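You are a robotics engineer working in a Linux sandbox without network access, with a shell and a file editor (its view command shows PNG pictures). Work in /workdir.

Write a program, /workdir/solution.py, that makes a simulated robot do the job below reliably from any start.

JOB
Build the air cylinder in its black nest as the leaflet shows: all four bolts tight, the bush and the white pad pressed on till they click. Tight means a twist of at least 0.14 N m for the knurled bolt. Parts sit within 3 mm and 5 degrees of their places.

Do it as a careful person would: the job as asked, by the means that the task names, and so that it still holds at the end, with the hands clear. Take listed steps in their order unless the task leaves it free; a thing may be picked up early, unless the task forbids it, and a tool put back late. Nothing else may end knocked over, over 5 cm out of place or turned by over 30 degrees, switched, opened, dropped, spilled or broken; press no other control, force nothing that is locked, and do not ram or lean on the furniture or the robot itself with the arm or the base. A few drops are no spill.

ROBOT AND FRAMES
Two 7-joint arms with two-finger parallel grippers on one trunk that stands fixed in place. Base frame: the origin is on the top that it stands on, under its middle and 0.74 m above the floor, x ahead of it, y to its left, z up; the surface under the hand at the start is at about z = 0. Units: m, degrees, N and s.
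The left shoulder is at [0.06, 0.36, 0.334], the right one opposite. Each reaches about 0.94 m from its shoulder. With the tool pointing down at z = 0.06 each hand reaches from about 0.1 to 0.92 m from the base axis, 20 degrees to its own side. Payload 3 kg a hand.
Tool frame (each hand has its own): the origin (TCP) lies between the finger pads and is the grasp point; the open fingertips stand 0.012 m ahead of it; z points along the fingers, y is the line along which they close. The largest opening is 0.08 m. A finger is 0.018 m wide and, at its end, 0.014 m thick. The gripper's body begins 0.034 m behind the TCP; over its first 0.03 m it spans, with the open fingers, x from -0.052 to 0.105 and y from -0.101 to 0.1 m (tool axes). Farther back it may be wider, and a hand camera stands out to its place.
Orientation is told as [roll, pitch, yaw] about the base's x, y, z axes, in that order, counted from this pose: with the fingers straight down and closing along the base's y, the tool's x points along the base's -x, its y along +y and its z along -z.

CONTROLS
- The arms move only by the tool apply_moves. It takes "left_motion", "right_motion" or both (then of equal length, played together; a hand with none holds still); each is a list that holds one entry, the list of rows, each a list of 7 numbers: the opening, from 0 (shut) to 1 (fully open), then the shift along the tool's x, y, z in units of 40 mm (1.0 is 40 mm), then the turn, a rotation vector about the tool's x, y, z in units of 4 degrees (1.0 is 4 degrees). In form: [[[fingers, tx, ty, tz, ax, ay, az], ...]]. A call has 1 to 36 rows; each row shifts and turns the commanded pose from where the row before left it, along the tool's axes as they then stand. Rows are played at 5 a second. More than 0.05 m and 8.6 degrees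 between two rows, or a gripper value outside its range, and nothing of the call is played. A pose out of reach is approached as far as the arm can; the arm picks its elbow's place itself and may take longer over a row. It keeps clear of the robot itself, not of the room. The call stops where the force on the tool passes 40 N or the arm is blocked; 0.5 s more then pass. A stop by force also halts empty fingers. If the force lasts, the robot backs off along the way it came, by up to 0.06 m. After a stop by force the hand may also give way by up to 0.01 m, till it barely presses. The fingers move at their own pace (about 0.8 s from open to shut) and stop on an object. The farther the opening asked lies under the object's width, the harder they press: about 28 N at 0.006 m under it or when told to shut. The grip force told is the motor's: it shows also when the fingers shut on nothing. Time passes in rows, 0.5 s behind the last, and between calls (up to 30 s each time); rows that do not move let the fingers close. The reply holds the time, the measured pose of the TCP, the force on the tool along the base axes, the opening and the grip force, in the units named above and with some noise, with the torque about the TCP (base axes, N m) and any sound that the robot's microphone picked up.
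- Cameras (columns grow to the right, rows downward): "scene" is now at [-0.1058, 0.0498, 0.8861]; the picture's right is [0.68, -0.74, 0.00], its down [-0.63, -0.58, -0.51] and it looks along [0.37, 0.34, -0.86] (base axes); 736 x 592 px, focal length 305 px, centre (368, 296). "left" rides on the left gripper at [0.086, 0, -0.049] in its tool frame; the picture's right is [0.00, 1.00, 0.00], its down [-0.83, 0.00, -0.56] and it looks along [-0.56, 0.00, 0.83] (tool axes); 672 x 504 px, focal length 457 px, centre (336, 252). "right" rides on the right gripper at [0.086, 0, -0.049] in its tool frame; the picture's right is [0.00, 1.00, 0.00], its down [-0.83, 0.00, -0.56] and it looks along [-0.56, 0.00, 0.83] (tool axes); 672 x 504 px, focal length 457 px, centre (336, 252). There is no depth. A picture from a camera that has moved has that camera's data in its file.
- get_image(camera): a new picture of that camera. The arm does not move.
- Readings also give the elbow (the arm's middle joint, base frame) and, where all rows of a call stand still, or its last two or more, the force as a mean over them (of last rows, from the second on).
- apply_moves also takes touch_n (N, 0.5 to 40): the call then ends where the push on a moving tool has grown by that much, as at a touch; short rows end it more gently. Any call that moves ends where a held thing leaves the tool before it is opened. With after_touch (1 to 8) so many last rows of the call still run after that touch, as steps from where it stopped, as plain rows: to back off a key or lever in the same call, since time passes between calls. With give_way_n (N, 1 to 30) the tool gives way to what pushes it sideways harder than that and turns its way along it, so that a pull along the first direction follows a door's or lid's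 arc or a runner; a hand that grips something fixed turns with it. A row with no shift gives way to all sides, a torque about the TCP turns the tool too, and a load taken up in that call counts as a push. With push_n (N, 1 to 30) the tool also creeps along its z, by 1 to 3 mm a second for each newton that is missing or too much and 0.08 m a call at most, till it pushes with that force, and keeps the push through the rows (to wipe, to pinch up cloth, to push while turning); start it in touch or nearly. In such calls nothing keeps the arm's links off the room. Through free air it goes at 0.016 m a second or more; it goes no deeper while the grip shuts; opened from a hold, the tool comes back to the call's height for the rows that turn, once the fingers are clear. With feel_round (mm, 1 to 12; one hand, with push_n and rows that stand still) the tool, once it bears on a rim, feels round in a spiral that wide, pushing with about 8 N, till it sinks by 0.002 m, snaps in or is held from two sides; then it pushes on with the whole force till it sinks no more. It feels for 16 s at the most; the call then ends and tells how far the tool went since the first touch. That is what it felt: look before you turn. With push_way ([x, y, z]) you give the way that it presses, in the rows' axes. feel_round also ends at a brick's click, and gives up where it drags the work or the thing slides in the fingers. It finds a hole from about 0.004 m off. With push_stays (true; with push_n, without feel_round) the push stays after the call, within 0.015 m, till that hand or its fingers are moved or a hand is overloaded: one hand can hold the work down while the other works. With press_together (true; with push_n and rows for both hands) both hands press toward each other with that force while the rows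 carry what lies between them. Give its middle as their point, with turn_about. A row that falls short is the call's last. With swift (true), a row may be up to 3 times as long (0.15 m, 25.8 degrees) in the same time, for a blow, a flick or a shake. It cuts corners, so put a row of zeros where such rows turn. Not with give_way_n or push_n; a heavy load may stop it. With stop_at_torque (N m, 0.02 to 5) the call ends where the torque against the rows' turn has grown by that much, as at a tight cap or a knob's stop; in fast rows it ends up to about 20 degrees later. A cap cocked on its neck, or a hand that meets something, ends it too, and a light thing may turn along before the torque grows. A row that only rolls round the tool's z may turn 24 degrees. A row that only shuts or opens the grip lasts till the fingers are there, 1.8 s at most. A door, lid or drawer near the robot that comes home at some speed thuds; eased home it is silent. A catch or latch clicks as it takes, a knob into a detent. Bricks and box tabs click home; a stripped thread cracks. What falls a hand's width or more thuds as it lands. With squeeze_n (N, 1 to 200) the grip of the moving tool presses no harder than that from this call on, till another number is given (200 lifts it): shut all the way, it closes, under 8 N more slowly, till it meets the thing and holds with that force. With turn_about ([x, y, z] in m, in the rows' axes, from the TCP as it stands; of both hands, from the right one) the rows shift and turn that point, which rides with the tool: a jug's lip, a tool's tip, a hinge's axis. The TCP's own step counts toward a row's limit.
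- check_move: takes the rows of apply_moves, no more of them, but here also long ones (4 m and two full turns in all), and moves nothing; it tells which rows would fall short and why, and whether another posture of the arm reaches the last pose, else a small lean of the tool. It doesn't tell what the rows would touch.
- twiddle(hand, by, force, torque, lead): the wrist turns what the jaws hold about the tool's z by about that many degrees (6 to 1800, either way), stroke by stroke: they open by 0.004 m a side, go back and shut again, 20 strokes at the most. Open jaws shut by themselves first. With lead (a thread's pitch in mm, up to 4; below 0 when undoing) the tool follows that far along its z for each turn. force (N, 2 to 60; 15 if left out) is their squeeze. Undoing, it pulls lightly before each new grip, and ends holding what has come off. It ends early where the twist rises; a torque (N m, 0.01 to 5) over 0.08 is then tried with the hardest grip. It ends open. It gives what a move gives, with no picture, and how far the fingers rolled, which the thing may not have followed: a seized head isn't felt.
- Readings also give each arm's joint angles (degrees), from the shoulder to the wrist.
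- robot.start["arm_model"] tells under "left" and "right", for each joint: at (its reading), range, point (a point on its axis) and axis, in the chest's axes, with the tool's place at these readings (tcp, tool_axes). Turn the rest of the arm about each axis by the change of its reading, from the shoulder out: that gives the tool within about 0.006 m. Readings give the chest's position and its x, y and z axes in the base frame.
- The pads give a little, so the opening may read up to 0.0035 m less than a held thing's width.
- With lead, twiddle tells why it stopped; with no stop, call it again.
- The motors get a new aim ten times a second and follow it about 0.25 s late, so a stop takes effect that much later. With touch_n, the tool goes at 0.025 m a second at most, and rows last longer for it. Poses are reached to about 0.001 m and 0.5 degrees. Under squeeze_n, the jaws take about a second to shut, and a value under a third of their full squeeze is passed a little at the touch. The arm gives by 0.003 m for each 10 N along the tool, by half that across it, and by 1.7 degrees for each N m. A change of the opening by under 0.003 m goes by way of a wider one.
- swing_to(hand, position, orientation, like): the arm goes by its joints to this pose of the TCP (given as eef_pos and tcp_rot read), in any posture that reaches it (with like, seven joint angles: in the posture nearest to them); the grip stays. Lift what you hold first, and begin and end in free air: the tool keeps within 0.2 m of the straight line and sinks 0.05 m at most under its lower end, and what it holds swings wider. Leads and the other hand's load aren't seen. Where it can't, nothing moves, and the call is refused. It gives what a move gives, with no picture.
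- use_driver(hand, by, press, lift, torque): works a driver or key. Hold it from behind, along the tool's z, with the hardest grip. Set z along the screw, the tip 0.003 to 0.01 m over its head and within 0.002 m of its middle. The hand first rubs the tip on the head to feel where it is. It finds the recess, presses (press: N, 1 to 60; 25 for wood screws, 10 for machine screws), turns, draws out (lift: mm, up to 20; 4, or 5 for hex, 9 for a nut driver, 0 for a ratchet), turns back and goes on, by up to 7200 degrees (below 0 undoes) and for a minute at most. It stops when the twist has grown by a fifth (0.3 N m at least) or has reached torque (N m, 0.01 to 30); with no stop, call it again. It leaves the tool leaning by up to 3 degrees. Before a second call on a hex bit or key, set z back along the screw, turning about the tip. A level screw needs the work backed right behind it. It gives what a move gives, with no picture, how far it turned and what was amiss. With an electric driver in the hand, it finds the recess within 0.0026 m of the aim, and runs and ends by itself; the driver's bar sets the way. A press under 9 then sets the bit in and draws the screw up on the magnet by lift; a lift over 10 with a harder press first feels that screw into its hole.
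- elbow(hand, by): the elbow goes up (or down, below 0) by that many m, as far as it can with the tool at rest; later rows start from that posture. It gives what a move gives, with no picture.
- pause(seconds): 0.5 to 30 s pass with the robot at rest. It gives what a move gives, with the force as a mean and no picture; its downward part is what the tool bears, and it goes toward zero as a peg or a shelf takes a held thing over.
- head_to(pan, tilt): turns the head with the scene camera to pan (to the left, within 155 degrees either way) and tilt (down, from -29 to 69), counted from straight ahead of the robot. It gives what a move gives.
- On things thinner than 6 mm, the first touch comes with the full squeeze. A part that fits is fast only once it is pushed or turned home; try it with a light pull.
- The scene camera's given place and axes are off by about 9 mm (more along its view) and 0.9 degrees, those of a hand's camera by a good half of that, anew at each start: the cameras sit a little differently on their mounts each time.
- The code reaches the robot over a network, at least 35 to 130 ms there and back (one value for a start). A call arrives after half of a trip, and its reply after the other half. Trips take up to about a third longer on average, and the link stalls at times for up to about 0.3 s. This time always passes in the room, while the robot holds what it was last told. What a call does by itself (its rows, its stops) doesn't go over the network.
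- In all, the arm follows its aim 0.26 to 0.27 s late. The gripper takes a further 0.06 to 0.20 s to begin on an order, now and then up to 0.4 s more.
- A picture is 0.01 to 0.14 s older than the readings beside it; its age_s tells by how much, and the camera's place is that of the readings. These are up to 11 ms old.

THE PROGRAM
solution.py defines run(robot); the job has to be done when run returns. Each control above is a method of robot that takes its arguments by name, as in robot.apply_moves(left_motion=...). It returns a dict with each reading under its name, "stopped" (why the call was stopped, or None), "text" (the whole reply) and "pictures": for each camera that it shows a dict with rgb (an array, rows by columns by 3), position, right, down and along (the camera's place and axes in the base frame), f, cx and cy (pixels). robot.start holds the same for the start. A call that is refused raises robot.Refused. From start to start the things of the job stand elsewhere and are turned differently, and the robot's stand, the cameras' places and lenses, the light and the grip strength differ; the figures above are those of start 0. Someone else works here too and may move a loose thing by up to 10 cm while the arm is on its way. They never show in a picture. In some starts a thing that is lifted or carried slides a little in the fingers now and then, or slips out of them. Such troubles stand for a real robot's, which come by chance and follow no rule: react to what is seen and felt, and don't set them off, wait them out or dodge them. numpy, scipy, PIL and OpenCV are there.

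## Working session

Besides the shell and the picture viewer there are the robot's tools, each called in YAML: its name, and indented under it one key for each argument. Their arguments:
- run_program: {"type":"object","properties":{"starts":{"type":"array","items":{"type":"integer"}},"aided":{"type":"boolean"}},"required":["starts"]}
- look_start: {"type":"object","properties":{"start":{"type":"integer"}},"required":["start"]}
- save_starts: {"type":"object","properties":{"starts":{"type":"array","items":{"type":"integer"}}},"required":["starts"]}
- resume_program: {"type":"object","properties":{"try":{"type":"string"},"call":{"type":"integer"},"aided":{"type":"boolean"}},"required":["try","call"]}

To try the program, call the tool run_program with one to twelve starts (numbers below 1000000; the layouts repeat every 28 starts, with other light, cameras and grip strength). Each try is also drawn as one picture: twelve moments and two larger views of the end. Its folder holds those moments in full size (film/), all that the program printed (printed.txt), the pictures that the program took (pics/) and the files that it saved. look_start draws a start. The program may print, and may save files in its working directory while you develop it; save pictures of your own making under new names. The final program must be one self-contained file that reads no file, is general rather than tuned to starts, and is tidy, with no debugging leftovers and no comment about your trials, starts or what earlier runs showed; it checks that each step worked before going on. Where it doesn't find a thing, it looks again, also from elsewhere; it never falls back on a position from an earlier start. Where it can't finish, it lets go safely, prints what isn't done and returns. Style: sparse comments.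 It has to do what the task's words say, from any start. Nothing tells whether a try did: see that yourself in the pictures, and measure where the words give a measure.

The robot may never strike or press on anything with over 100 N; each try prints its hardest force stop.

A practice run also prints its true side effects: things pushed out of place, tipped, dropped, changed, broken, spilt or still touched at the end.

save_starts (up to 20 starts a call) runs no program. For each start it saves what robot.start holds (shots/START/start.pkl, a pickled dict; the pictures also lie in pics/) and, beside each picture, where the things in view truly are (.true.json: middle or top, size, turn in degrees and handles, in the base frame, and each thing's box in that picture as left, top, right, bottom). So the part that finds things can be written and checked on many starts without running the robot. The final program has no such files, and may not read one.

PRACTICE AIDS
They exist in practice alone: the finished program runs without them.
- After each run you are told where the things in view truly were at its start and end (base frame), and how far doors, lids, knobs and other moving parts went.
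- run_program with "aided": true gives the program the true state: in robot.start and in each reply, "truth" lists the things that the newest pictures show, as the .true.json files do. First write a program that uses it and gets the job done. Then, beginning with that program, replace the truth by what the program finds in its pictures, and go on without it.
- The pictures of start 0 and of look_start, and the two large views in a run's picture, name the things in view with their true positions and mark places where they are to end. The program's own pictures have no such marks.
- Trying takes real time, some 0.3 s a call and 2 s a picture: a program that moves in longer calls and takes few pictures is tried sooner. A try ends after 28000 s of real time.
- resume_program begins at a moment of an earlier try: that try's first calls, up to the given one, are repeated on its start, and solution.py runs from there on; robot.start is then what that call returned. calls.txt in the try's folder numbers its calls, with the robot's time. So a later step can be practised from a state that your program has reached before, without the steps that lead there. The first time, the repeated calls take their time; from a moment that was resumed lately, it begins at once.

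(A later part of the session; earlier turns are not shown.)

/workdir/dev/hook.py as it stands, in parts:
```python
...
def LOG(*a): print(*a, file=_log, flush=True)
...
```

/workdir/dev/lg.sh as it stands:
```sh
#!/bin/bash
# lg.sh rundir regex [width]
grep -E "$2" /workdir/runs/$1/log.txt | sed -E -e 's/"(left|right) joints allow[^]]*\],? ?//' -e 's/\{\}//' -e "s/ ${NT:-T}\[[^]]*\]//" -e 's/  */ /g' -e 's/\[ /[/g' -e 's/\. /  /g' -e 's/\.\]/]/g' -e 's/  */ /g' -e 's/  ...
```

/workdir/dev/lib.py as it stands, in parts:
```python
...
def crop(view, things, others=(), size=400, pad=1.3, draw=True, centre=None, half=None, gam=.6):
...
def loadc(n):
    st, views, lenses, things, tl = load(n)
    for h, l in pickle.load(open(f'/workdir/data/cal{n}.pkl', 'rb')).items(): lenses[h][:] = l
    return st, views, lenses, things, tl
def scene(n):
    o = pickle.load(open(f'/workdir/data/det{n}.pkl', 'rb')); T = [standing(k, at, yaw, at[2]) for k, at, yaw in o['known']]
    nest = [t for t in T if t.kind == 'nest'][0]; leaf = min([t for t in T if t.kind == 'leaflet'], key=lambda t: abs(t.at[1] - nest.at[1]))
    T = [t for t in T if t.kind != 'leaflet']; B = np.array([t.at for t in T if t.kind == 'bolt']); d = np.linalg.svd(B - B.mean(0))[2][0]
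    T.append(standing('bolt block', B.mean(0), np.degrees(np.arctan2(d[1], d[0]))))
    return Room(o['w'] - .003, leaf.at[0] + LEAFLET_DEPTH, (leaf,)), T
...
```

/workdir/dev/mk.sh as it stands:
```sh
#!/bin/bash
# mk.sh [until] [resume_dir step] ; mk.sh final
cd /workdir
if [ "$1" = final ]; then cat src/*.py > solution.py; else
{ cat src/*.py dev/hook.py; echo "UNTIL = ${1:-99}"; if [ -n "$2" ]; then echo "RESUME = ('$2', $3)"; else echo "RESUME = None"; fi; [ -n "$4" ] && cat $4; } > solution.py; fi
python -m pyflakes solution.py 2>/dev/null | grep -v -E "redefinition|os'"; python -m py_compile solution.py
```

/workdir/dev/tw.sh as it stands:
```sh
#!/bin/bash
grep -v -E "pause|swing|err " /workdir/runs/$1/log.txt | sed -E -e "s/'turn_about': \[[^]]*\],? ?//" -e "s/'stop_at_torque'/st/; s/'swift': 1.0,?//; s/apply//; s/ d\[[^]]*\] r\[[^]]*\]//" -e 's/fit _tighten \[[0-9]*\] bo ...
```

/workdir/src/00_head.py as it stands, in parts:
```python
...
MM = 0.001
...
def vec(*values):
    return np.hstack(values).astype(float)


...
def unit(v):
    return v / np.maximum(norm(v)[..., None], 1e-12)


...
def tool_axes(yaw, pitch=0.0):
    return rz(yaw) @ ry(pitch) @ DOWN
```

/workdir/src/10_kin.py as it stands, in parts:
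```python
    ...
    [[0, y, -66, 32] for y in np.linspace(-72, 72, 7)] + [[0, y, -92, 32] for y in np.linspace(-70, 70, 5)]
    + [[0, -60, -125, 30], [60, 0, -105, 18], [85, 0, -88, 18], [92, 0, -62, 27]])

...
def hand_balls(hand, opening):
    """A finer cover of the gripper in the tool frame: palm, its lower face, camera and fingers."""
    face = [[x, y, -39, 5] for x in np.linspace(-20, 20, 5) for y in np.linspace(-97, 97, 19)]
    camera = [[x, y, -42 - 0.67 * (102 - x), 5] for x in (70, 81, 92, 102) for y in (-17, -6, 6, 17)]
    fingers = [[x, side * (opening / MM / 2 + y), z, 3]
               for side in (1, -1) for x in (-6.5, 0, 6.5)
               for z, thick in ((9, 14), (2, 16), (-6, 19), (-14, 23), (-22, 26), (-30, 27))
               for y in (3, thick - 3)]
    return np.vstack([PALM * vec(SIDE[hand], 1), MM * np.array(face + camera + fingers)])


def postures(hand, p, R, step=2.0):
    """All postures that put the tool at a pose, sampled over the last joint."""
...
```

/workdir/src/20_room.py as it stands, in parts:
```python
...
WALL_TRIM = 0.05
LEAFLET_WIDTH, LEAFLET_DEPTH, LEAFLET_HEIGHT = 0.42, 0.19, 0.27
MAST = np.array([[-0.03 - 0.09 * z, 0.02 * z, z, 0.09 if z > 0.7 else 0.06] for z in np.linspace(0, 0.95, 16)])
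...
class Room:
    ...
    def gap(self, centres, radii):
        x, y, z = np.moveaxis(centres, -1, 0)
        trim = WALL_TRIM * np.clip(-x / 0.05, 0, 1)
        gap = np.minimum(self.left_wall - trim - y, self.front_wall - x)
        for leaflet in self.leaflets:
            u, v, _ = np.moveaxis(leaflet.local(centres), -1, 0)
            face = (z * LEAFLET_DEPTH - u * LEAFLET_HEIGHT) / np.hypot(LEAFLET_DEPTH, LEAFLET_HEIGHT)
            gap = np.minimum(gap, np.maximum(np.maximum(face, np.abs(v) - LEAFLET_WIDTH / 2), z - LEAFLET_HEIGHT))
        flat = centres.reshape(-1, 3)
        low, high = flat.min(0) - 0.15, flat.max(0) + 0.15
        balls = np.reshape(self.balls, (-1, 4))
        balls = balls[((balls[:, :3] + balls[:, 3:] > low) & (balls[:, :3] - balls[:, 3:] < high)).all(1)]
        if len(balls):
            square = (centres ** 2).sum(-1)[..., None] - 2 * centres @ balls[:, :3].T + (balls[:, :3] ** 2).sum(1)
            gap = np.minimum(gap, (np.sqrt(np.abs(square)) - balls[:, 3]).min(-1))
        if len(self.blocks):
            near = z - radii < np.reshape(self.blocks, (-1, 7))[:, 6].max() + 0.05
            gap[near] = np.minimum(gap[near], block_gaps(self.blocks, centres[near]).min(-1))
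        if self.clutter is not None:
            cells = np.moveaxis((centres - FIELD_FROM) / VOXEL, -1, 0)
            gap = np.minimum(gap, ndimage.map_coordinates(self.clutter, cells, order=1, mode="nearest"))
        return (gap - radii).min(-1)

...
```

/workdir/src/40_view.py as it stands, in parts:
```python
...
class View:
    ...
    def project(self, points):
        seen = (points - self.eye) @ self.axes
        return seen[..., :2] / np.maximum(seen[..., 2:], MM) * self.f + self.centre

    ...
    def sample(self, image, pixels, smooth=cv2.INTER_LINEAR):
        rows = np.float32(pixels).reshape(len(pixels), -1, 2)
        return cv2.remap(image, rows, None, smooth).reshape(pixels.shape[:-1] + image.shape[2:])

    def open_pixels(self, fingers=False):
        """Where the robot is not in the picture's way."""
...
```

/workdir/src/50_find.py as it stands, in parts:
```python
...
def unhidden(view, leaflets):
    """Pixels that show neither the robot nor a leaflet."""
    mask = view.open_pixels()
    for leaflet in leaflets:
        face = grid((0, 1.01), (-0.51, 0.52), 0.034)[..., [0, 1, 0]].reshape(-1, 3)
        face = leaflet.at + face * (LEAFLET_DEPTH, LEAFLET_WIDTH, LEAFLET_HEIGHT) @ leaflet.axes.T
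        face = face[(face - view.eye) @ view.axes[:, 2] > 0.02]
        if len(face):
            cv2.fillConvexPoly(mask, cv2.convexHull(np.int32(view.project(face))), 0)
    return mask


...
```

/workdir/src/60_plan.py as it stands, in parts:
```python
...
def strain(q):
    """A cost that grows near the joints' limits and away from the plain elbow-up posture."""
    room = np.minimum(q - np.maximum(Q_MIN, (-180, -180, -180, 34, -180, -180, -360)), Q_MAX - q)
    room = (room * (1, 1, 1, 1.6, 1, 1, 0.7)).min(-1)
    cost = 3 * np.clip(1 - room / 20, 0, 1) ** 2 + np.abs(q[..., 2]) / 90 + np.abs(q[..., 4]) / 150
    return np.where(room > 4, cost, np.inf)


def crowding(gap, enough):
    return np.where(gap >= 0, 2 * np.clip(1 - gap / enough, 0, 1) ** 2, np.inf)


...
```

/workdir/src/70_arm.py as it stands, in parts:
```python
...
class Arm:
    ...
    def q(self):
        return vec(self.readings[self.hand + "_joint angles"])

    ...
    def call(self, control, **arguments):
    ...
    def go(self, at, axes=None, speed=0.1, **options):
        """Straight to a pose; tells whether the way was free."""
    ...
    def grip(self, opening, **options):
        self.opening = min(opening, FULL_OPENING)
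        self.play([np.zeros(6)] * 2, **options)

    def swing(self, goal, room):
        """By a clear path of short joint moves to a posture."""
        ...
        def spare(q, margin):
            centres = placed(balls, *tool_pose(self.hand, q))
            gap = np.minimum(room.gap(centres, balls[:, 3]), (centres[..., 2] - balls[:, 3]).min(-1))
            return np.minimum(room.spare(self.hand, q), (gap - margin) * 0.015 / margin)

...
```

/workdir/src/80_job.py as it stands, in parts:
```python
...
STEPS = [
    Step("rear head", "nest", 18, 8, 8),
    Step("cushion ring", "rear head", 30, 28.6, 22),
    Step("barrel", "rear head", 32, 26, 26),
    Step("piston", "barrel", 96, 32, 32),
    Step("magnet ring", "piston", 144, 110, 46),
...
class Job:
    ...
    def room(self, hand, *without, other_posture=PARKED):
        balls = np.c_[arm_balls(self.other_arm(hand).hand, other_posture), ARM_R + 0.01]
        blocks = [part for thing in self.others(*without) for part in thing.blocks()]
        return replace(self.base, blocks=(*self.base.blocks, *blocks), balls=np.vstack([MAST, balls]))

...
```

```bash
cd /workdir; dev/tw.sh 022_start112 190 > /tmp/l; grep -n ">> tighten" /tmp/l; awk '/>> tighten/{n++; k=0} n<=4{k++; if (k<=7 || /TRUE|stopped|head/ || k%9==0) print}' /tmp/l | grep -v -E " o24| o80|fit locate" | sed -E 's/the torque grew.*/TORQUE/'
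```

```text
1:>> tighten bolt 1 40 [-29 -18 4 162 5 48 7]
51:>> tighten bolt 2 40 [-27 -16 4 159 8 66 7]
98:>> tighten bolt 3 50 [-79 -74 76 166 72 78 -110]
132:>> tighten bolt 4 50 [-87 -84 76 170 75 87 -122]
166:>> tighten bolt 1 40 [-29 -18 4 162 5 48 7]
179:>> tighten bolt 2 40 [-27 -16 4 159 8 66 7]
206:>> tighten bolt 3 50 [-79 -75 76 166 73 78 -110]
226:>> tighten bolt 4 50 [-87 -84 76 170 75 87 -122]
246:>> tighten bolt 1 40 [-28 -18 4 162 5 48 7]
259:>> tighten bolt 2 40 [-27 -16 4 159 8 66 7]
279:>> tighten bolt 3 50 [-79 -75 76 166 73 78 -110]
292:>> tighten bolt 4 50 [-87 -85 76 170 75 87 -122]
>> tighten bolt 1 40 [-29 -18 4 162 5 48 7]
 543 734s l st: 0.12 o14 -> [353.2 486.9 145.4] [-0.1 12.2 -5.4] F[-0.8 0.3 3.4] T[2 -2 1] w17.4 q[-23 -12 1 163 -8 40 -20] 
 [351.5 486.8 23.7] c 0.51 TRUE [352 487 85] z[0.024, 0.146] yaw 83.0 tilt 0
 546 739s l st: 0.12 o14 -> [353.1 486.5 145] [0 11.9 -5.3] F[1.9 2.3 0.1] T[5 -3 0] w17.3 q[-24 -12 3 163 -7 40 -21] 
 548 747s l st: 0.12 o14 -> [353.6 486.7 144.3] [-0.1 12.2 -5.5] F[0.7 0 1.9] T[0 0 -1] w17.4 q[-24 -12 3 163 -7 40 -21] 
 [351.5 486.7 22.5] c 0.58 TRUE [351 487 83] z[0.022, 0.144] yaw -39.0 tilt 0
 558 778s l st: 0.12 o14 -> [353 486.6 144.5] [0.2 12.1 -5.3] F[-2.7 2.3 2] T[6 -2 -2] w17.3 q[-22 -12 0 163 -8 40 -20] 
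 [351.6 486.7 21.5] c 0.53 TRUE [352 487 82] z[0.021, 0.143] yaw -161.0 tilt 0
 [351.8 486.7 19.8] c 0.59 TRUE [352 487 81] z[0.02, 0.142] yaw 76.0 tilt 0
 [351.7 486.2 18.6] c 0.53 TRUE [352 487 79] z[0.018, 0.14] yaw -47.0 tilt 0
 579 838s l st: 0.12 o14 -> [352.5 486.9 144.4] [0.1 12 -5.1] F[0.8 2 0.3] T[-1 1 -2] w17.4 q[-15 -12 -7 163 -11 40 -18] 
 [351.5 486.2 17.9] c 0.51 TRUE [352 486 79] z[0.018, 0.14] yaw 42.0 tilt 0
 589 871s l st: 0.12 o14 -> [351.8 487.8 144.3] [-0.1 12.1 57.5] F[0.1 0.2 0.8] T[1 2 3] w17.4 q[-17 -13 -9 164 7 39 26] stopped in row 11: TORQUE
 [351.3 486.7 17.3] c 0.54 TRUE [351 487 79] z[0.018, 0.14] yaw 30.0 tilt 0
 head [([0.322, 0.465, 0.02], -90.0, 0), ([0.33, 0.465, 0.102], 0.0, 3)]
>> tighten bolt 2 40 [-27 -16 4 159 8 66 7]
 601 889s l st: 0.12 o14 -> [313 443.6 143.9] [-0.1 30 -5.3] F[-1.4 -1.5 1.2] T[0 -2 -1] w17.5 q[-20 -10 7 160 -9 59 -12] 
 [308.8 443.8 23.5] c 0.50 TRUE [309 444 85] z[0.024, 0.146] yaw 38.0 tilt 0
 604 894s l st: 0.12 o14 -> [312.2 443.4 144.1] [-0.2 30 -5.2] F[-1.9 -1.5 0.2] T[-2 6 2] w17.4 q[-21 -10 8 161 -9 59 -12] 
 606 900s l st: 0.12 o14 -> [312.2 443.3 144.2] [-0.2 30.1 -5.4] F[-1.3 0.1 4.1] T[0 0 1] w17.4 q[-20 -10 8 161 -9 59 -12] 
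 [308.3 443.3 21.8] c 0.49 TRUE [308 444 83] z[0.022, 0.144] yaw -78.0 tilt 0
 616 927s l st: 0.12 o14 -> [312.3 443.8 143.8] [0 30 -5.3] F[-1.6 -2.3 -0.1] T[-1 4 0] w17.5 q[-18 -10 5 161 -10 59 -11] 
 [308.1 443.4 20.6] c 0.46 TRUE [308 444 82] z[0.021, 0.143] yaw 162.0 tilt 0
 [308.1 443.5 18.4] c 0.50 TRUE [308 444 81] z[0.02, 0.142] yaw 103.0 tilt 0
 [308.4 443.8 17] c 0.41 TRUE [308 444 80] z[0.019, 0.141] yaw 126.0 tilt 0
 637 983s l st: 0.12 o14 -> [312.5 444.3 144.4] [0 29.9 -5.2] F[2 -1.9 -0.1] T[1 0 12] w17.4 q[-11 -10 -2 161 -11 59 -10] 
 [308.1 443.8 14] c 0.31 TRUE [306 445 80] z[0.019, 0.142] yaw 18.0 tilt 1
 644 1002s l st: 0.12 o14 -> [313 444.3 144] [-0.1 30 -5.3] F[2.3 -0.9 0.4] T[5 -7 9] w17.5 q[-11 -10 -2 160 -11 59 -10] stopped in row 11: TORQUE
 [308.7 443.7 15.5] c 0.37 TRUE [307 444 80] z[0.019, 0.141] yaw 7.0 tilt 1
 head [([0.322, 0.465, 0.02], -91.0, 1), ([0.329, 0.466, 0.102], -1.0, 1)]
>> tighten bolt 3 50 [-79 -74 76 166 72 78 -110]
 662 1025s l st: 0.12 o13 -> [350.6 443.4 143.3] [0 0 -95.2] F[2.4 1.1 -0.2] T[-4 3 -2] w17.4 q[-79 -61 81 167 74 64 -159] 
 [350.7 442.9 24.1] c 0.57 TRUE [351 443 85] z[0.024, 0.146] yaw 31.0 tilt 0
 665 1029s l st: 0.12 o13 -> [350.6 443.4 143.3] [0.1 0 -95.1] F[2.4 1.8 2.5] T[-1 -1 4] w17.4 q[-79 -61 81 167 74 64 -159] 
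 667 1037s l st: 0.12 o13 -> [350.8 443.5 142.7] [0.1 0.1 -95.1] F[1.2 0.9 0.4] T[3 -1 -2] w17.4 q[-79 -63 81 167 75 65 -160] 
 [350.9 443 22.1] c 0.59 TRUE [351 443 83] z[0.022, 0.144] yaw 148.0 tilt 0
 677 1064s l st: 0.12 o13 -> [351 443.4 143.4] [0.1 -0.1 -95] F[0.2 1.9 0.3] T[-4 -1 4] w17.1 q[-79 -64 81 167 76 66 -160] 
 [350.5 442.9 20.5] c 0.58 TRUE [351 443 81] z[0.02, 0.143] yaw -95.0 tilt 0
 [350.5 442.8 18.9] c 0.57 TRUE [351 443 80] z[0.019, 0.141] yaw 21.0 tilt 0
 690 1097s l st: 0.12 o13 -> [350.7 442.8 142.8] [0.2 -0.2 -81.8] F[0.9 -0.4 0.1] T[6 7 -1] w17.2 q[-80 -66 82 167 77 68 -147] stopped in row 11: TORQUE
 [350.8 443.2 18.3] c 0.58 TRUE [351 444 79] z[0.018, 0.14] yaw -161.0 tilt 0
 head [([0.322, 0.465, 0.02], -90.0, 0), ([0.33, 0.465, 0.101], 0.0, 1)]
>> tighten bolt 4 50 [-87 -84 76 170 75 87 -122]
 704 1118s l st: 0.12 o0 -> [307.8 486.5 142.8] [0.2 0.3 -95.5] F[1.5 2 -0.7] T[7 -1 -4] w17.0 q[-86 -72 82 171 79 73 -172] 
 [307.5 486 23.9] c 0.58 TRUE [308 486 85] z[0.024, 0.146] yaw 33.0 tilt 0
 707 1124s l st: 0.12 o0 -> [307.9 486.8 142.3] [0 0.1 -95.2] F[0.2 1.3 0.5] T[-3 -2 -2] w16.9 q[-86 -72 82 171 79 74 -172] 
 709 1132s l st: 0.12 o0 -> [308.1 486.6 143.3] [0.1 0.1 -95.3] F[-0.9 -0.7 2.6] T[-4 -1 -2] w16.9 q[-86 -72 82 171 79 74 -172] 
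 [307.9 486.5 22.5] c 0.56 TRUE [308 487 83] z[0.022, 0.144] yaw 151.0 tilt 0
 719 1166s l st: 0.12 o0 -> [308.1 486.3 142.5] [0 0.2 -95] F[-0.4 -0.6 -0.6] T[3 -3 -4] w16.9 q[-86 -73 82 171 79 74 -171] 
 [307.9 486 20.7] c 0.58 TRUE [308 486 81] z[0.02, 0.142] yaw -92.0 tilt 0
 [307.8 486.1 18.9] c 0.58 TRUE [308 486 80] z[0.019, 0.141] yaw 24.0 tilt 0
 732 1204s l st: 0.12 o0 -> [307.8 486.5 142.7] [0.1 -0.1 -43.2] F[0.2 0.4 0] T[4 -5 7] w16.8 q[-86 -77 83 171 81 78 -120] stopped in row 14: TORQUE
 [307.9 486.1 18.4] c 0.53 TRUE [308 486 79] z[0.018, 0.14] yaw -123.0 tilt 0
 head [([0.322, 0.465, 0.02], -89.0, 0), ([0.33, 0.465, 0.101], 1.0, 1)]
```

```bash
cd /workdir && dev/tw.sh 022_start112 190 | awk '/>> tighten/{n++; k=0} n>4' | grep -v -E " o24| o80|fit locate" | sed -E 's/the torque grew.*/TORQUE/; s/ q\[[^]]*\]//'
```

```text
>> tighten bolt 1 40 [-29 -18 4 162 5 48 7]
 750 1226s l o0 -> [351.6 488.7 144.4] [0.2 12 65.3] F[-0.6 0.8 -0.4] T[3 0 -1] w16.8 
 751 1227s l st: 0.2 o0 -> [351.8 488.7 144.3] [0.2 11.9 62.5] F[-0.6 0.6 1.8] T[-2 1 -2] w16.9 stopped in row 3: TORQUE
 Tz [0.06, 0.03, -0.02, 0.04]
 [351.5 487.1 18] c 0.54 TRUE [351 487 79] z[0.018, 0.14] yaw 31.0 tilt 0
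 head [([0.322, 0.465, 0.02], -90.0, 0), ([0.33, 0.466, 0.101], 0.0, 1)]
>> tighten bolt 2 40 [-27 -16 4 159 8 66 7]
 768 1250s l o0 -> [309.4 448.1 144.5] [0.1 30 65.2] F[2.2 -1.4 1.7] T[1 9 1] w16.7 
 769 1258s l st: 0.2 o0 -> [312.3 444.3 144.4] [0.2 30 5.5] F[0.2 -0.4 -0.4] T[-5 1 11] w16.7 
 Tz [0.1, 0.04, 0.04, 0.04]
 [308.2 443.8 18] c 0.49 TRUE [308 444 80] z[0.019, 0.141] yaw -47.0 tilt 0
 779 1269s l o0 -> [309.9 448.7 144.1] [0.2 30.1 65.2] F[2.2 -1.4 0.3] T[7 -6 1] w16.4 
 780 1281s l st: 0.2 o0 -> [312.2 445.4 144.7] [-0.3 29.9 4.9] F[1.7 -3.1 0.6] T[-7 1 15] w16.3 
 Tz [0.09, 0.11, 0.05, 0.03]
 [306.8 444.3 18] c 0.44 TRUE [307 444 80] z[0.019, 0.141] yaw -95.0 tilt 1
 790 1292s l o0 -> [309.9 448 142.6] [0.5 30.3 65.3] F[2.4 -0.7 0.5] T[8 0 -1] w16.9 
 791 1298s l st: 0.2 o0 -> [311.4 446 143.1] [0.1 30.4 32.8] F[1.5 -0.9 0.9] T[4 -1 2] w16.9 stopped in row 17: TORQUE
 Tz [0.0, 0.02, 0.09, 0.0]
 [308.2 443.9 18] c 0.49 TRUE [308 444 79] z[0.018, 0.14] yaw -112.0 tilt 0
 head [([0.322, 0.465, 0.02], -91.0, 0), ([0.33, 0.465, 0.101], -1.0, 1)]
>> tighten bolt 3 50 [-79 -75 76 166 73 78 -110]
 813 1325s l o0 -> [351.4 442.7 143.2] [0 0.1 -14.9] F[0.8 2.1 0.5] T[-3 -2 -1] w16.6 
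 814 1334s l st: 0.2 o0 -> [350.7 443.5 143.1] [0 -0.2 -74.8] F[1.8 0.5 -0.7] T[-1 4 9] w16.5 
 Tz [0.04, 0.04, 0.04, 0.05]
 [350.9 442.6 18] c 0.56 TRUE [351 443 79] z[0.018, 0.14] yaw 153.0 tilt 0
 824 1344s l o0 -> [351.1 442.8 143.1] [0.1 0.3 -15] F[2.1 2.8 -0.3] T[0 -1 0] w16.8 
 825 1346s l st: 0.2 o0 -> [351.3 443.2 143] [0 0.3 -20.9] F[0.4 0 0.3] T[0 1 -4] w16.8 stopped in row 4: TORQUE
 Tz [-0.05, 0.01, 0.01, 0.01]
 [351.2 442.9 18] c 0.53 TRUE [351 443 79] z[0.018, 0.14] yaw 149.0 tilt 0
 head [([0.322, 0.465, 0.02], -90.0, 0), ([0.33, 0.465, 0.101], -1.0, 0)]
>> tighten bolt 4 50 [-87 -84 76 170 75 87 -122]
 844 1371s l o0 -> [308.8 486.6 143.5] [0 0.2 -14.9] F[0.8 0.3 -0.2] T[0 1 5] w16.6 
 845 1378s l st: 0.2 o0 -> [308.6 486.6 143.3] [0.1 0.1 -74.8] F[0.6 0.2 4.1] T[-4 6 4] w16.6 
 Tz [0.01, -0.01, 0.05, 0.0]
 [308.4 486.3 18] c 0.52 TRUE [308 487 79] z[0.018, 0.14] yaw 180.0 tilt 0
 855 1389s l o0 -> [308.7 486.3 143.1] [-0.1 0 -15] F[-0.3 1.4 1] T[-1 2 1] w16.7 
 856 1393s l st: 0.2 o0 -> [308.8 486.3 143] [-0.1 0 -34.3] F[-0.4 -0.3 -0.6] T[4 -10 -1] w16.7 stopped in row 12: TORQUE
 Tz [0.01, 0.06, -0.05, -0.01]
 [308.9 486.1 18] c 0.51 TRUE [308 487 79] z[0.018, 0.14] yaw 160.0 tilt 0
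 head [([0.322, 0.465, 0.02], -90.0, 0), ([0.33, 0.465, 0.101], -1.0, 0)]
>> tighten bolt 1 40 [-28 -18 4 162 5 48 7]
 878 1418s l o0 -> [352.4 487.6 143.7] [0 12.1 65.3] F[1.4 0.3 0.6] T[7 0 -3] w16.7 
 879 1419s l st: 0.2 o0 -> [352.4 487.6 143.7] [0 12.1 63.1] F[0.8 -0.6 -1.1] T[0 -15 -6] w16.8 stopped in row 3: TORQUE
 Tz [0.01, -0.02, 0.04, 0.06]
 [351.7 486.3 18] c 0.54 TRUE [351 486 79] z[0.018, 0.14] yaw 31.0 tilt 0
 head [([0.322, 0.465, 0.02], -90.0, 0), ([0.33, 0.465, 0.101], 0.0, 0)]
>> tighten bolt 2 40 [-27 -16 4 159 8 66 7]
 896 1442s l o0 -> [310.2 446.7 143.9] [0.2 29.9 65.4] F[-0.2 0.2 0.7] T[2 -1 2] w16.8 
 897 1451s l st: 0.2 o0 -> [312 443.7 144.1] [0.2 30.1 5.5] F[-1.4 1.7 1.2] T[0 -2 14] w16.5 
 Tz [0.11, 0.05, 0.11, 0.07]
 [308.4 443.5 18] c 0.47 TRUE [308 444 79] z[0.018, 0.14] yaw -162.0 tilt 0
 907 1461s l o0 -> [311.2 447.1 143.2] [-0.2 29.9 64.9] F[-1 -0.4 -0.4] T[-1 -2 1] w16.7 
 908 1466s l st: 0.2 o0 -> [311.4 445.8 143.3] [-0.1 30 39.3] F[0.4 -1.7 -0.9] T[-2 2 1] w16.7 stopped in row 15: TORQUE
 Tz [-0.04, -0.02, 0.02, 0.01]
 [308.5 444.2 18] c 0.51 TRUE [309 444 79] z[0.018, 0.14] yaw -171.0 tilt 0
 head [([0.322, 0.465, 0.02], -90.0, 0), ([0.33, 0.465, 0.101], -1.0, 0)]
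>> tighten bolt 3 50 [-79 -75 76 166 73 78 -110]
 930 1492s l o0 -> [352 443.7 142] [0 0 -14.9] F[0.4 -0.3 0.2] T[-1 0 4] w16.7 
 931 1500s l st: 0.2 o0 -> [351.5 444 142.3] [-0.1 -0.1 -58.5] F[1.3 1.3 -0.1] T[-1 -7 -2] w16.9 stopped in row 24: TORQUE
 Tz [-0.03, -0.03, -0.06, 0.01]
 [351.7 443.3 18] c 0.56 TRUE [351 444 79] z[0.018, 0.14] yaw 135.0 tilt 0
 head [([0.322, 0.465, 0.02], -90.0, 0), ([0.33, 0.465, 0.101], 0.0, 0)]
>> tighten bolt 4 50 [-87 -85 76 170 75 87 -122]
 950 1524s l o0 -> [308.2 486.9 142.7] [0.1 0 -14.9] F[0.2 0.7 0.1] T[1 1 -1] w16.8 
 951 1529s l st: 0.2 o0 -> [308 486.8 142.6] [0 0 -31.7] F[-0.8 -0.3 0.5] T[-1 6 -6] w16.8 stopped in row 10: TORQUE
 Tz [0.07, 0.03, 0.02, 0.03]
 [308.5 486.2 18] c 0.54 TRUE [308 487 79] z[0.018, 0.14] yaw 140.0 tilt 0
 head [([0.322, 0.465, 0.02], -90.0, 0), ([0.33, 0.465, 0.101], 0.0, 0)]
END real 2806.773898601532
```

```bash
cd /workdir && dev/lg.sh 020_start118 "snap|feel_round" 250; cat > dev/e9.py <<'E'
def _do(s, step):
    if step is not STEPS[0]: return
    L = s.base.leaflets[0]; n = L.axes @ unit(vec(-LEAFLET_HEIGHT, 0, LEAFLET_DEPTH)); P = L.at + L.axes @ vec(.55 * LEAFLET_DEPTH, 0, .55 * LEAFLET_HEIGHT)
    LOG('leaflet', L.at * 1000, L.yaw)
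    for h, lst in (('left', [(0, -20), (0, 18), (0, 35), (0, 50), (20, 18), (-20, 18), (45, 18), (-45, 18), (20, 35), (-20, 35), (80, 0), (-80, 0)]), ('right', [(0, -20), (0, 18), (0, 35), (20, 18), (-20, 18), (180, 0), (135, 0)])):
        arm = s.arms[h]
        for yaw, pitch in lst:
            axes = tool_axes(yaw, pitch); B = hand_balls(h, .03); d = -n @ axes; sup = (B[:, :3] @ d + B[:, 3]).max()
            at = P + n * (sup + .055); q = postures(h, at, axes)
            if not len(q): continue
            c = strain(q) + crowding(s.room(h).spare(h, q), .02)
            if not np.isfinite(c.min()): continue
            arm.grip(.03); s.swing(h, q[c.argmin()]); free = arm.go(P + n * (sup - .01), touch_n=3); a = arm.at
            r = arm.go(a - 1.5 * MM * n); R = [arm.call('pause', seconds=.5) for _ in range(3)]
            F = np.mean([x[h + '_force'] for x in R], 0); T = np.mean([x[h + '_ft_torque'] for x in R], 0)
            c0 = np.cross(F, T) / (F @ F); c0 = c0 + F * ((-(a - P) @ n - c0 @ n) / (F @ n))
            LOG('PROBE', h, yaw, pitch, 'dir', d * 10, 'model', round(sup * 1000), 'true', round((a - P) @ n * 1000), free, 'F', F, 'point', c0 @ axes * 1000)
            arm.go(at)
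Job.do = _do
E
dev/mk.sh 99 "" 0 dev/e9.py
```

```text
 227 296s apply r push_n: 10, feel_round: 3 o0 d[0 0 0] -> [328.2 365.7 87.5] [-1.6 -29.3 54.1] F[-0.1 -0.9 1] w37.2 stopped in row 5 (right hand): it sank and bears again, or is held from two sides; the commanded pose is now t {the right tool went s
 463 595s apply r touch_n: 6 o0 d[16.9 -0.1 51.3] -> [331.6 365.3 126.5] [0.1 -17.9 172.4] F[-0.1 0 0.5] w22.8 TOUCH {heard: snap, stops so far: 1, the hardest at 40 N}
```

run_program:
  starts: [121]
  aided: true

```text
start 121: the program ran to its end; ended at 245 s after 193 calls; force stops 0; side effects: none; picture: runs/023_start121/film.png
truly, at the start (base frame, m): rear head middle [0.289, 0.391, 0.012], turned -115.0 degrees; cushion ring middle [0.234, 0.228, 0.005], turned 32.0 degrees; cylinder barrel middle [0.279, 0.151, 0.035], turned 96.0 degrees; piston middle [0.428, 0.217, 0.056], turned -28.0 degrees; magnet ring middle [0.462, 0.293, 0.005], turned -173.0 degrees; front head middle [0.088, 0.222, 0.011], turned -13.0 degrees; wiper ring middle [0.441, 0.352, 0.005], turned -144.0 degrees; guide bush middle [0.161, 0.045, 0.011], turned 82.0 degrees; clamp pad middle [0.209, 0.103, 0.011], turned -103.0 degrees; knurled bolt middle [0.409, 0.156, 0.067], turned 86.0 degrees; knurled bolt middle [0.406, 0.111, 0.067], turned 86.0 degrees; knurled bolt middle [0.403, 0.066, 0.067], turned 86.0 degrees; knurled bolt middle [0.402, 0.02, 0.067], turned 86.0 degrees; leaflet middle [0.594, 0.305, 0.133], turned -90.0 degrees; bolt block middle [0.405, 0.088, 0.028], turned -94.0 degrees; spark guard middle [0.36, -0.107, 0.029], turned -86.0 degrees
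truly, at the end (base frame, m): rear head middle [0.289, 0.391, 0.012], turned -115.0 degrees; cushion ring middle [0.234, 0.228, 0.005], turned 32.0 degrees; cylinder barrel middle [0.279, 0.151, 0.035], turned 96.0 degrees; piston middle [0.428, 0.217, 0.056], turned -28.0 degrees; magnet ring middle [0.462, 0.293, 0.005], turned -173.0 degrees; return spring middle [0.248, 0.533, 0.02], turned 26.0 degrees; front head middle [0.088, 0.222, 0.011], turned -13.0 degrees; wiper ring middle [0.441, 0.352, 0.005], turned -144.0 degrees; guide bush middle [0.161, 0.045, 0.011], turned 82.0 degrees; clamp pad middle [0.209, 0.103, 0.011], turned -103.0 degrees; knurled bolt middle [0.409, 0.156, 0.067], turned 86.0 degrees; knurled bolt middle [0.406, 0.111, 0.067], turned 86.0 degrees; knurled bolt middle [0.403, 0.066, 0.067], turned 86.0 degrees; knurled bolt middle [0.402, 0.02, 0.067], turned 86.0 degrees; leaflet middle [0.604, 0.305, 0.133], turned -90.0 degrees; bolt block middle [0.405, 0.088, 0.028], turned -94.0 degrees
```

```bash
cd /workdir; dev/lg.sh 023_start121 "PROBE|leaflet|Error|END"
```

```text
leaflet [498.3 304.4 0] 0.16170701056590334
PROBE left 0 -20 dir [-5.7 0 8.2] model 14 true 34 False F [0.4 0.3 0] point [-62.9 53.6 -2.8]
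PROBE left 0 18 dir [-9.6 0 2.9] model 13 true 56 False F [0.4 0.7 0.5] point [-215.5 638 -513.2]
PROBE left 20 18 dir [-9.1 -2.8 3.1] model 38 true 54 False F [-2.2 -1.3 2] point [-69.8 -11.9 -41.3]
PROBE left -20 18 dir [-9.1 2.8 3.1] model 38 true 54 False F [-1.8 1.4 2] point [-68.4 8.7 -34.1]
PROBE left 45 18 dir [-7.3 -5.8 3.7] model 61 true 71 False F [-2 0.6 2.6] point [-32.1 -97.3 -24.4]
PROBE left -45 18 dir [-7.3 5.8 3.7] model 61 true 70 False F [-2.1 -1.3 2.6] point [-23.2 107.8 -25]
PROBE left 80 0 dir [-1.4 -8 5.8] model 64 true 77 False F [-1.8 0.5 3] point [0.2 -104.6 -12.7]
PROBE left -80 0 dir [-1.4 8.1 5.8] model 64 true 77 False F [-0.9 0.3 0.4] point [-17.9 126.4 -48]
PROBE right 0 -20 dir [-5.7 0 8.2] model 14 true 27 False F [-3.2 -1.7 2.5] point [-15.4 1 21.7]
PROBE right 180 0 dir [8.2 -0 5.8] model 67 true 112 True F [0.1 -0.1 0.5] point [-50.2 -14 266]
END real 294.8838016986847
```

```bash
cd /workdir && cat > /tmp/leaf.py <<'E'
exec(open('/workdir/dev/lib.py').read())
for n in (0,9,24):
    st,views,lenses,things,tl=loadc(n)
    base,T=scene(n); L=base.leaflets[0]; best=[]
    G=[np.float32(w.rgb.mean(2)) for w in views]; G=[cv2.GaussianBlur(g,(0,0),1)/cv2.GaussianBlur(g+5,(0,0),8)-1 for g in G]; M=[w.open_pixels() for w in views]
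    u,v=np.meshgrid(np.linspace(.9,.05,100),np.linspace(.45,-.45,150),indexing='ij')
    for D in np.arange(.12,.2,.004):
      for x0 in np.arange(-.008,.009,.002):
        P=L.at+np.stack([x0+u*D,v*LEAFLET_WIDTH,u*.265],-1)@L.axes.T
        px=[w.project(P) for w in views]; m=np.array([w.sample(k,p,0) for w,k,p in zip(views,M,px)]); S=np.array([w.sample(g,p) for w,g,p in zip(views,G,px)])*m
        best.append((((S.sum(0)**2-(S**2).sum(0)).sum())/((S**2).sum(0)*(m.sum(0)-1.)).sum(),D,x0))
    print(n,np.round(max(best),3).tolist(),L.at[0],[t['centre'][0] for t in tl if t['name']=='leaflet'][:1])
E
OMP_NUM_THREADS=1 python /tmp/leaf.py; ls runs/023_start121/film | head -20; python -c "
from PIL import Image; import glob
fs=sorted(glob.glob('/workdir/runs/023_start121/film/*'))
ims=[Image.open(f).crop((300,40,640,300)).resize((510,390),Image.LANCZOS) for f in [fs[i] for i in (0,3,6,8,9,10)]]
S=Image.new('RGB',(1530,780))
for i,m in enumerate(ims): S.paste(m,(i%3*510,i//3*390))
S.save('/tmp/a.png')"
```

```text
0 [0.942, 0.152, -0.004] 0.4911862137123805 [0.587]
9 [0.965, 0.152, -0.004] 0.49769056809800494 [0.594]
24 [0.97, 0.152, -0.004] 0.4986876541222939 [0.584]
00_0s.png
01_16s.png
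02_32s.png
03_48s.png
04_65s.png
05_96s.png
06_108s.png
07_128s.png
08_151s.png
09_179s.png
10_211s.png
11_245s.png
```

View /tmp/a.png

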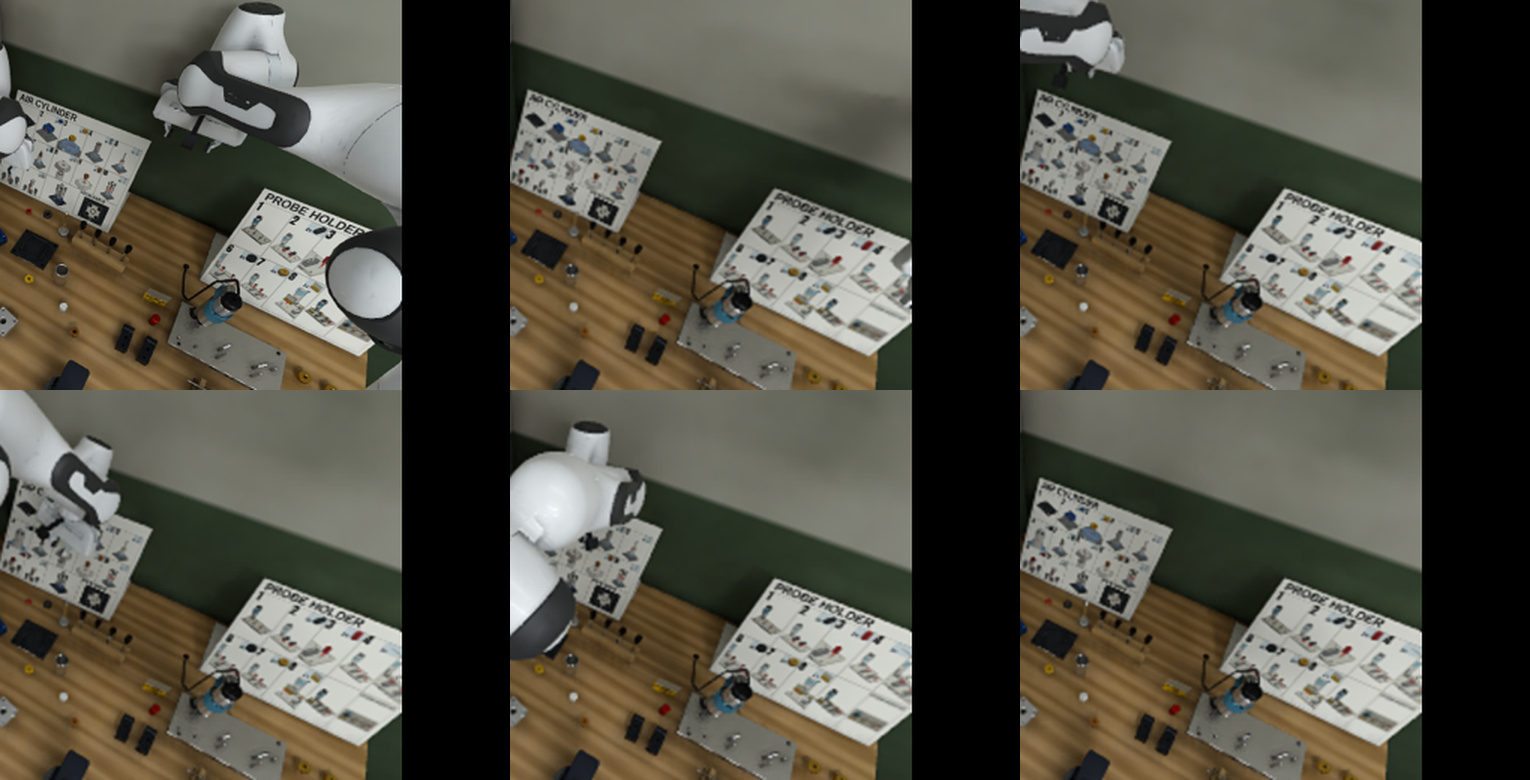

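```bash
cd /workdir && python - <<'E'
def sub(p,*pairs):
    s=open(p).read()
    for a,b in zip(pairs[::2],pairs[1::2]):
        assert a in s,a
        s=s.replace(a,b)
    open(p,'w').write(s)
sub('src/20_room.py',"LEAFLET_WIDTH, LEAFLET_DEPTH, LEAFLET_HEIGHT = 0.42, 0.19, 0.27","LEAFLET_WIDTH, LEAFLET_DEPTH, LEAFLET_HEIGHT, LEAFLET_LEAN = 0.42, 0.19, 0.27, 0.575",
"face = (z * LEAFLET_DEPTH - u * LEAFLET_HEIGHT) / np.hypot(LEAFLET_DEPTH, LEAFLET_HEIGHT)","face = (z * LEAFLET_LEAN - u - 4 * MM) / np.hypot(LEAFLET_LEAN, 1)")
sub('src/50_find.py',"face * (LEAFLET_DEPTH, LEAFLET_WIDTH, LEAFLET_HEIGHT)","face * (LEAFLET_LEAN * LEAFLET_HEIGHT, LEAFLET_WIDTH, LEAFLET_HEIGHT)")
sub('src/10_kin.py',"+ [[0, -60, -125, 30], [60, 0, -105, 18],","+ [[0, -60, -125, 30], [-27, 0, -60, 26], [60, 0, -105, 18],",
"    camera = [[x,","    face += [[x, y, z, 5] for x, z in ((-34, -39), (-47, -39), (-47, -58)) for y in (-15, 0, 15)]\n    camera = [[x,")
open('dev/sub.py','w').write('''def sub(p,*pairs):
    p='/workdir/'+p; s=open(p).read()
    for a,b in zip(pairs[::2],pairs[1::2]):
        assert a in s,a
        s=s.replace(a,b)
    open(p,'w').write(s)
def cut(p,a,b,new):
    p='/workdir/'+p; s=open(p).read(); i=s.index(a); j=s.index(b,i) if b else len(s)
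    open(p,'w').write(s[:i]+new+s[j:])
''')
E
cat dev/clut.py dev/det.py dev/detsum.py dev/hard.py
```

```text
exec(open('/workdir/dev/lib.py').read())
ims=[]
for n in range(28):
    st, views, lenses, things, tl = loadc(n); room,T=scene(n); t0=time.time()
    feet=[block(SHOULDER*SIDE[h]-vec(.04,0,0),.1,(.045,.01),.085) for h in HANDS]
    H=clutter_heights(views,replace(room,blocks=[b for t in T for b in t.blocks()])); F=clutter_field(H)
    pickle.dump(H,open(f'/workdir/data/H{n}.pkl','wb'))
    im=cv2.applyColorMap(np.uint8(np.sqrt(H/.28)*255),cv2.COLORMAP_TURBO)[...,::-1]*(H>0)[...,None]
    im=cv2.resize(np.uint8(im),None,fx=2,fy=2,interpolation=0)
    for t in T: cv2.circle(im,tuple(np.int32((t.at-FIELD_FROM)[1::-1]/VOXEL*2+1)),1,(255,255,255),-1)
    ims.append(label(im[160:10:-1,320:60:-1],n))
print(time.time()-t0); sheet(ims,6)
exec(open('/workdir/dev/lib.py').read())
for n in map(int,sys.argv[1:]):
    st, views, lenses, things, tl = loadc(n); t0=time.time()
    wall=[t for t in tl if t['name']=='spark guard'][0]['centre'][1]+.707
    w=table_edge(views[:6]); out={'wall':w-wall}
    c=candidates('leaflet',views,(.3,.65),(-.75,w),count=3); out['leaflet']=[(x[0],*x[2:],*x[1].at[:2],x[1].yaw) for x in c]
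    out['lt']=sorted({(*t['centre'][:2],t['yaw']) for t in tl if t['name']=='leaflet'})
    leaf=[x[1] for x in c[:2]]; known=[]
    for k in list(LOOKS)[1:]:
        m=4 if k=='bolt' else 1
        c=candidates(k,views,(.02,.62),(-.3 if k=='nest' else known[0].at[1]-.52,w),leaf,known,m+2,BOLT_FOOT*(k=='bolt'))
        known+=[x[1] for x in c[:m]]
        T=[t for t in things if t.kind==k] or known[:1]
        out[k]=[(x[0],*x[2:],min(norm(t.at-x[1].at) for t in T)*1000, wrap(x[1].yaw-T[0].yaw*(k!='nest'),90 if k=='front head' else 360)*(k in('nest','rear head','front head'))) for x in c]
    out['t']=time.time()-t0; out['known']=[(t.kind,t.at,t.yaw) for t in leaf+known]; out['w']=w
    pickle.dump(out,open(f'/workdir/data/det{n}.pkl','wb'))
exec(open('/workdir/dev/lib.py').read())
O=[pickle.load(open(f'/workdir/data/det{n}.pkl','rb')) for n in range(28)]
print('wall',np.array([o['wall'] for o in O])*1000,'t',np.mean([o['t'] for o in O]))
E=[];B=[]
for o in O:
    for c in o['leaflet']:
        t=min(o['lt'],key=lambda t:abs(t[1]-c[4])); e=[*c[:3],(c[3]-t[0])*1000,(c[4]-t[1])*1000,c[5]-t[2]-90]
        (E if abs(e[3]+95)<15 and abs(e[4])<100 else B).append(e)
print('leaf',len(E),np.min(E,0),np.max(E,0),'false',np.max(B,0) if B else 0)
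for k in list(LOOKS)[1:]:
    m=4 if k=='bolt' else 1
    good=np.array([c for o in O for c in o[k] if c[3]<4]); bad=np.array([c for o in O for c in o[k] if c[3]>=4]+[[0]*5])
    print(k.ljust(13),len(good),'min',good.min(0)[:3].round(3).tolist(),'med',np.median(good,0)[:3],'err',np.abs(good).max(0)[3:],'false',bad.max(0)[:3].round(3).tolist(),'wrong',[n for n,o in enumerate(O) if len(o[k])<m or any(c[3]>4 or abs(c[4])>9 for c in o[k][:m])])
exec(open('/workdir/dev/lib.py').read())
n,k=[(8,'cushion ring'),(16,'magnet ring')][int(sys.argv[1])]
base,T=scene(n); t=[t for t in T if t.kind==k][0]; base.left_wall=round(base.left_wall*20)/20-.001; print(n,t.at*1000,base.left_wall)
for roll in (0,3,-3,8,-8,16,-16,30,-30,45,-45):
  res=[]
  for h in HANDS:
    room=replace(base,blocks=[],balls=np.vstack([MAST,np.c_[arm_balls(HANDS[h=='left'],PARKED),ARM_R]]))
    balls=hand_balls(h,HOLDS[k][1]*MM+.008)
    for yaw in np.arange(0,360,5):
        for pitch in range(-66,67,4):
            R=tool_axes(yaw,pitch)@turned([roll,0,0]); p=t.at+UP*.008-R[:,2]*.008
            c=placed(balls,p,R); g=min(room.gap(c,balls[:,3]),(c[:16,2]-balls[:16,3]).min())
            if g<.002: continue
            q=postures(h,p,R,3.); q=q[joint_room(q)>2]
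            if not len(q): continue
            s=room.spare(h,q); i=s.argmax()
            res.append((-min(g-.012,s[i]),h[0],round(wrap(yaw)),pitch,'hand',round(g*1000),'spare',round(s[i]*1000),'own',round(own_gap(arm_balls(h,q[i]))*1000),q[i].round().astype(int).tolist()))
  print(roll,len(res),sorted(res)[0][1:] if res else '')
```

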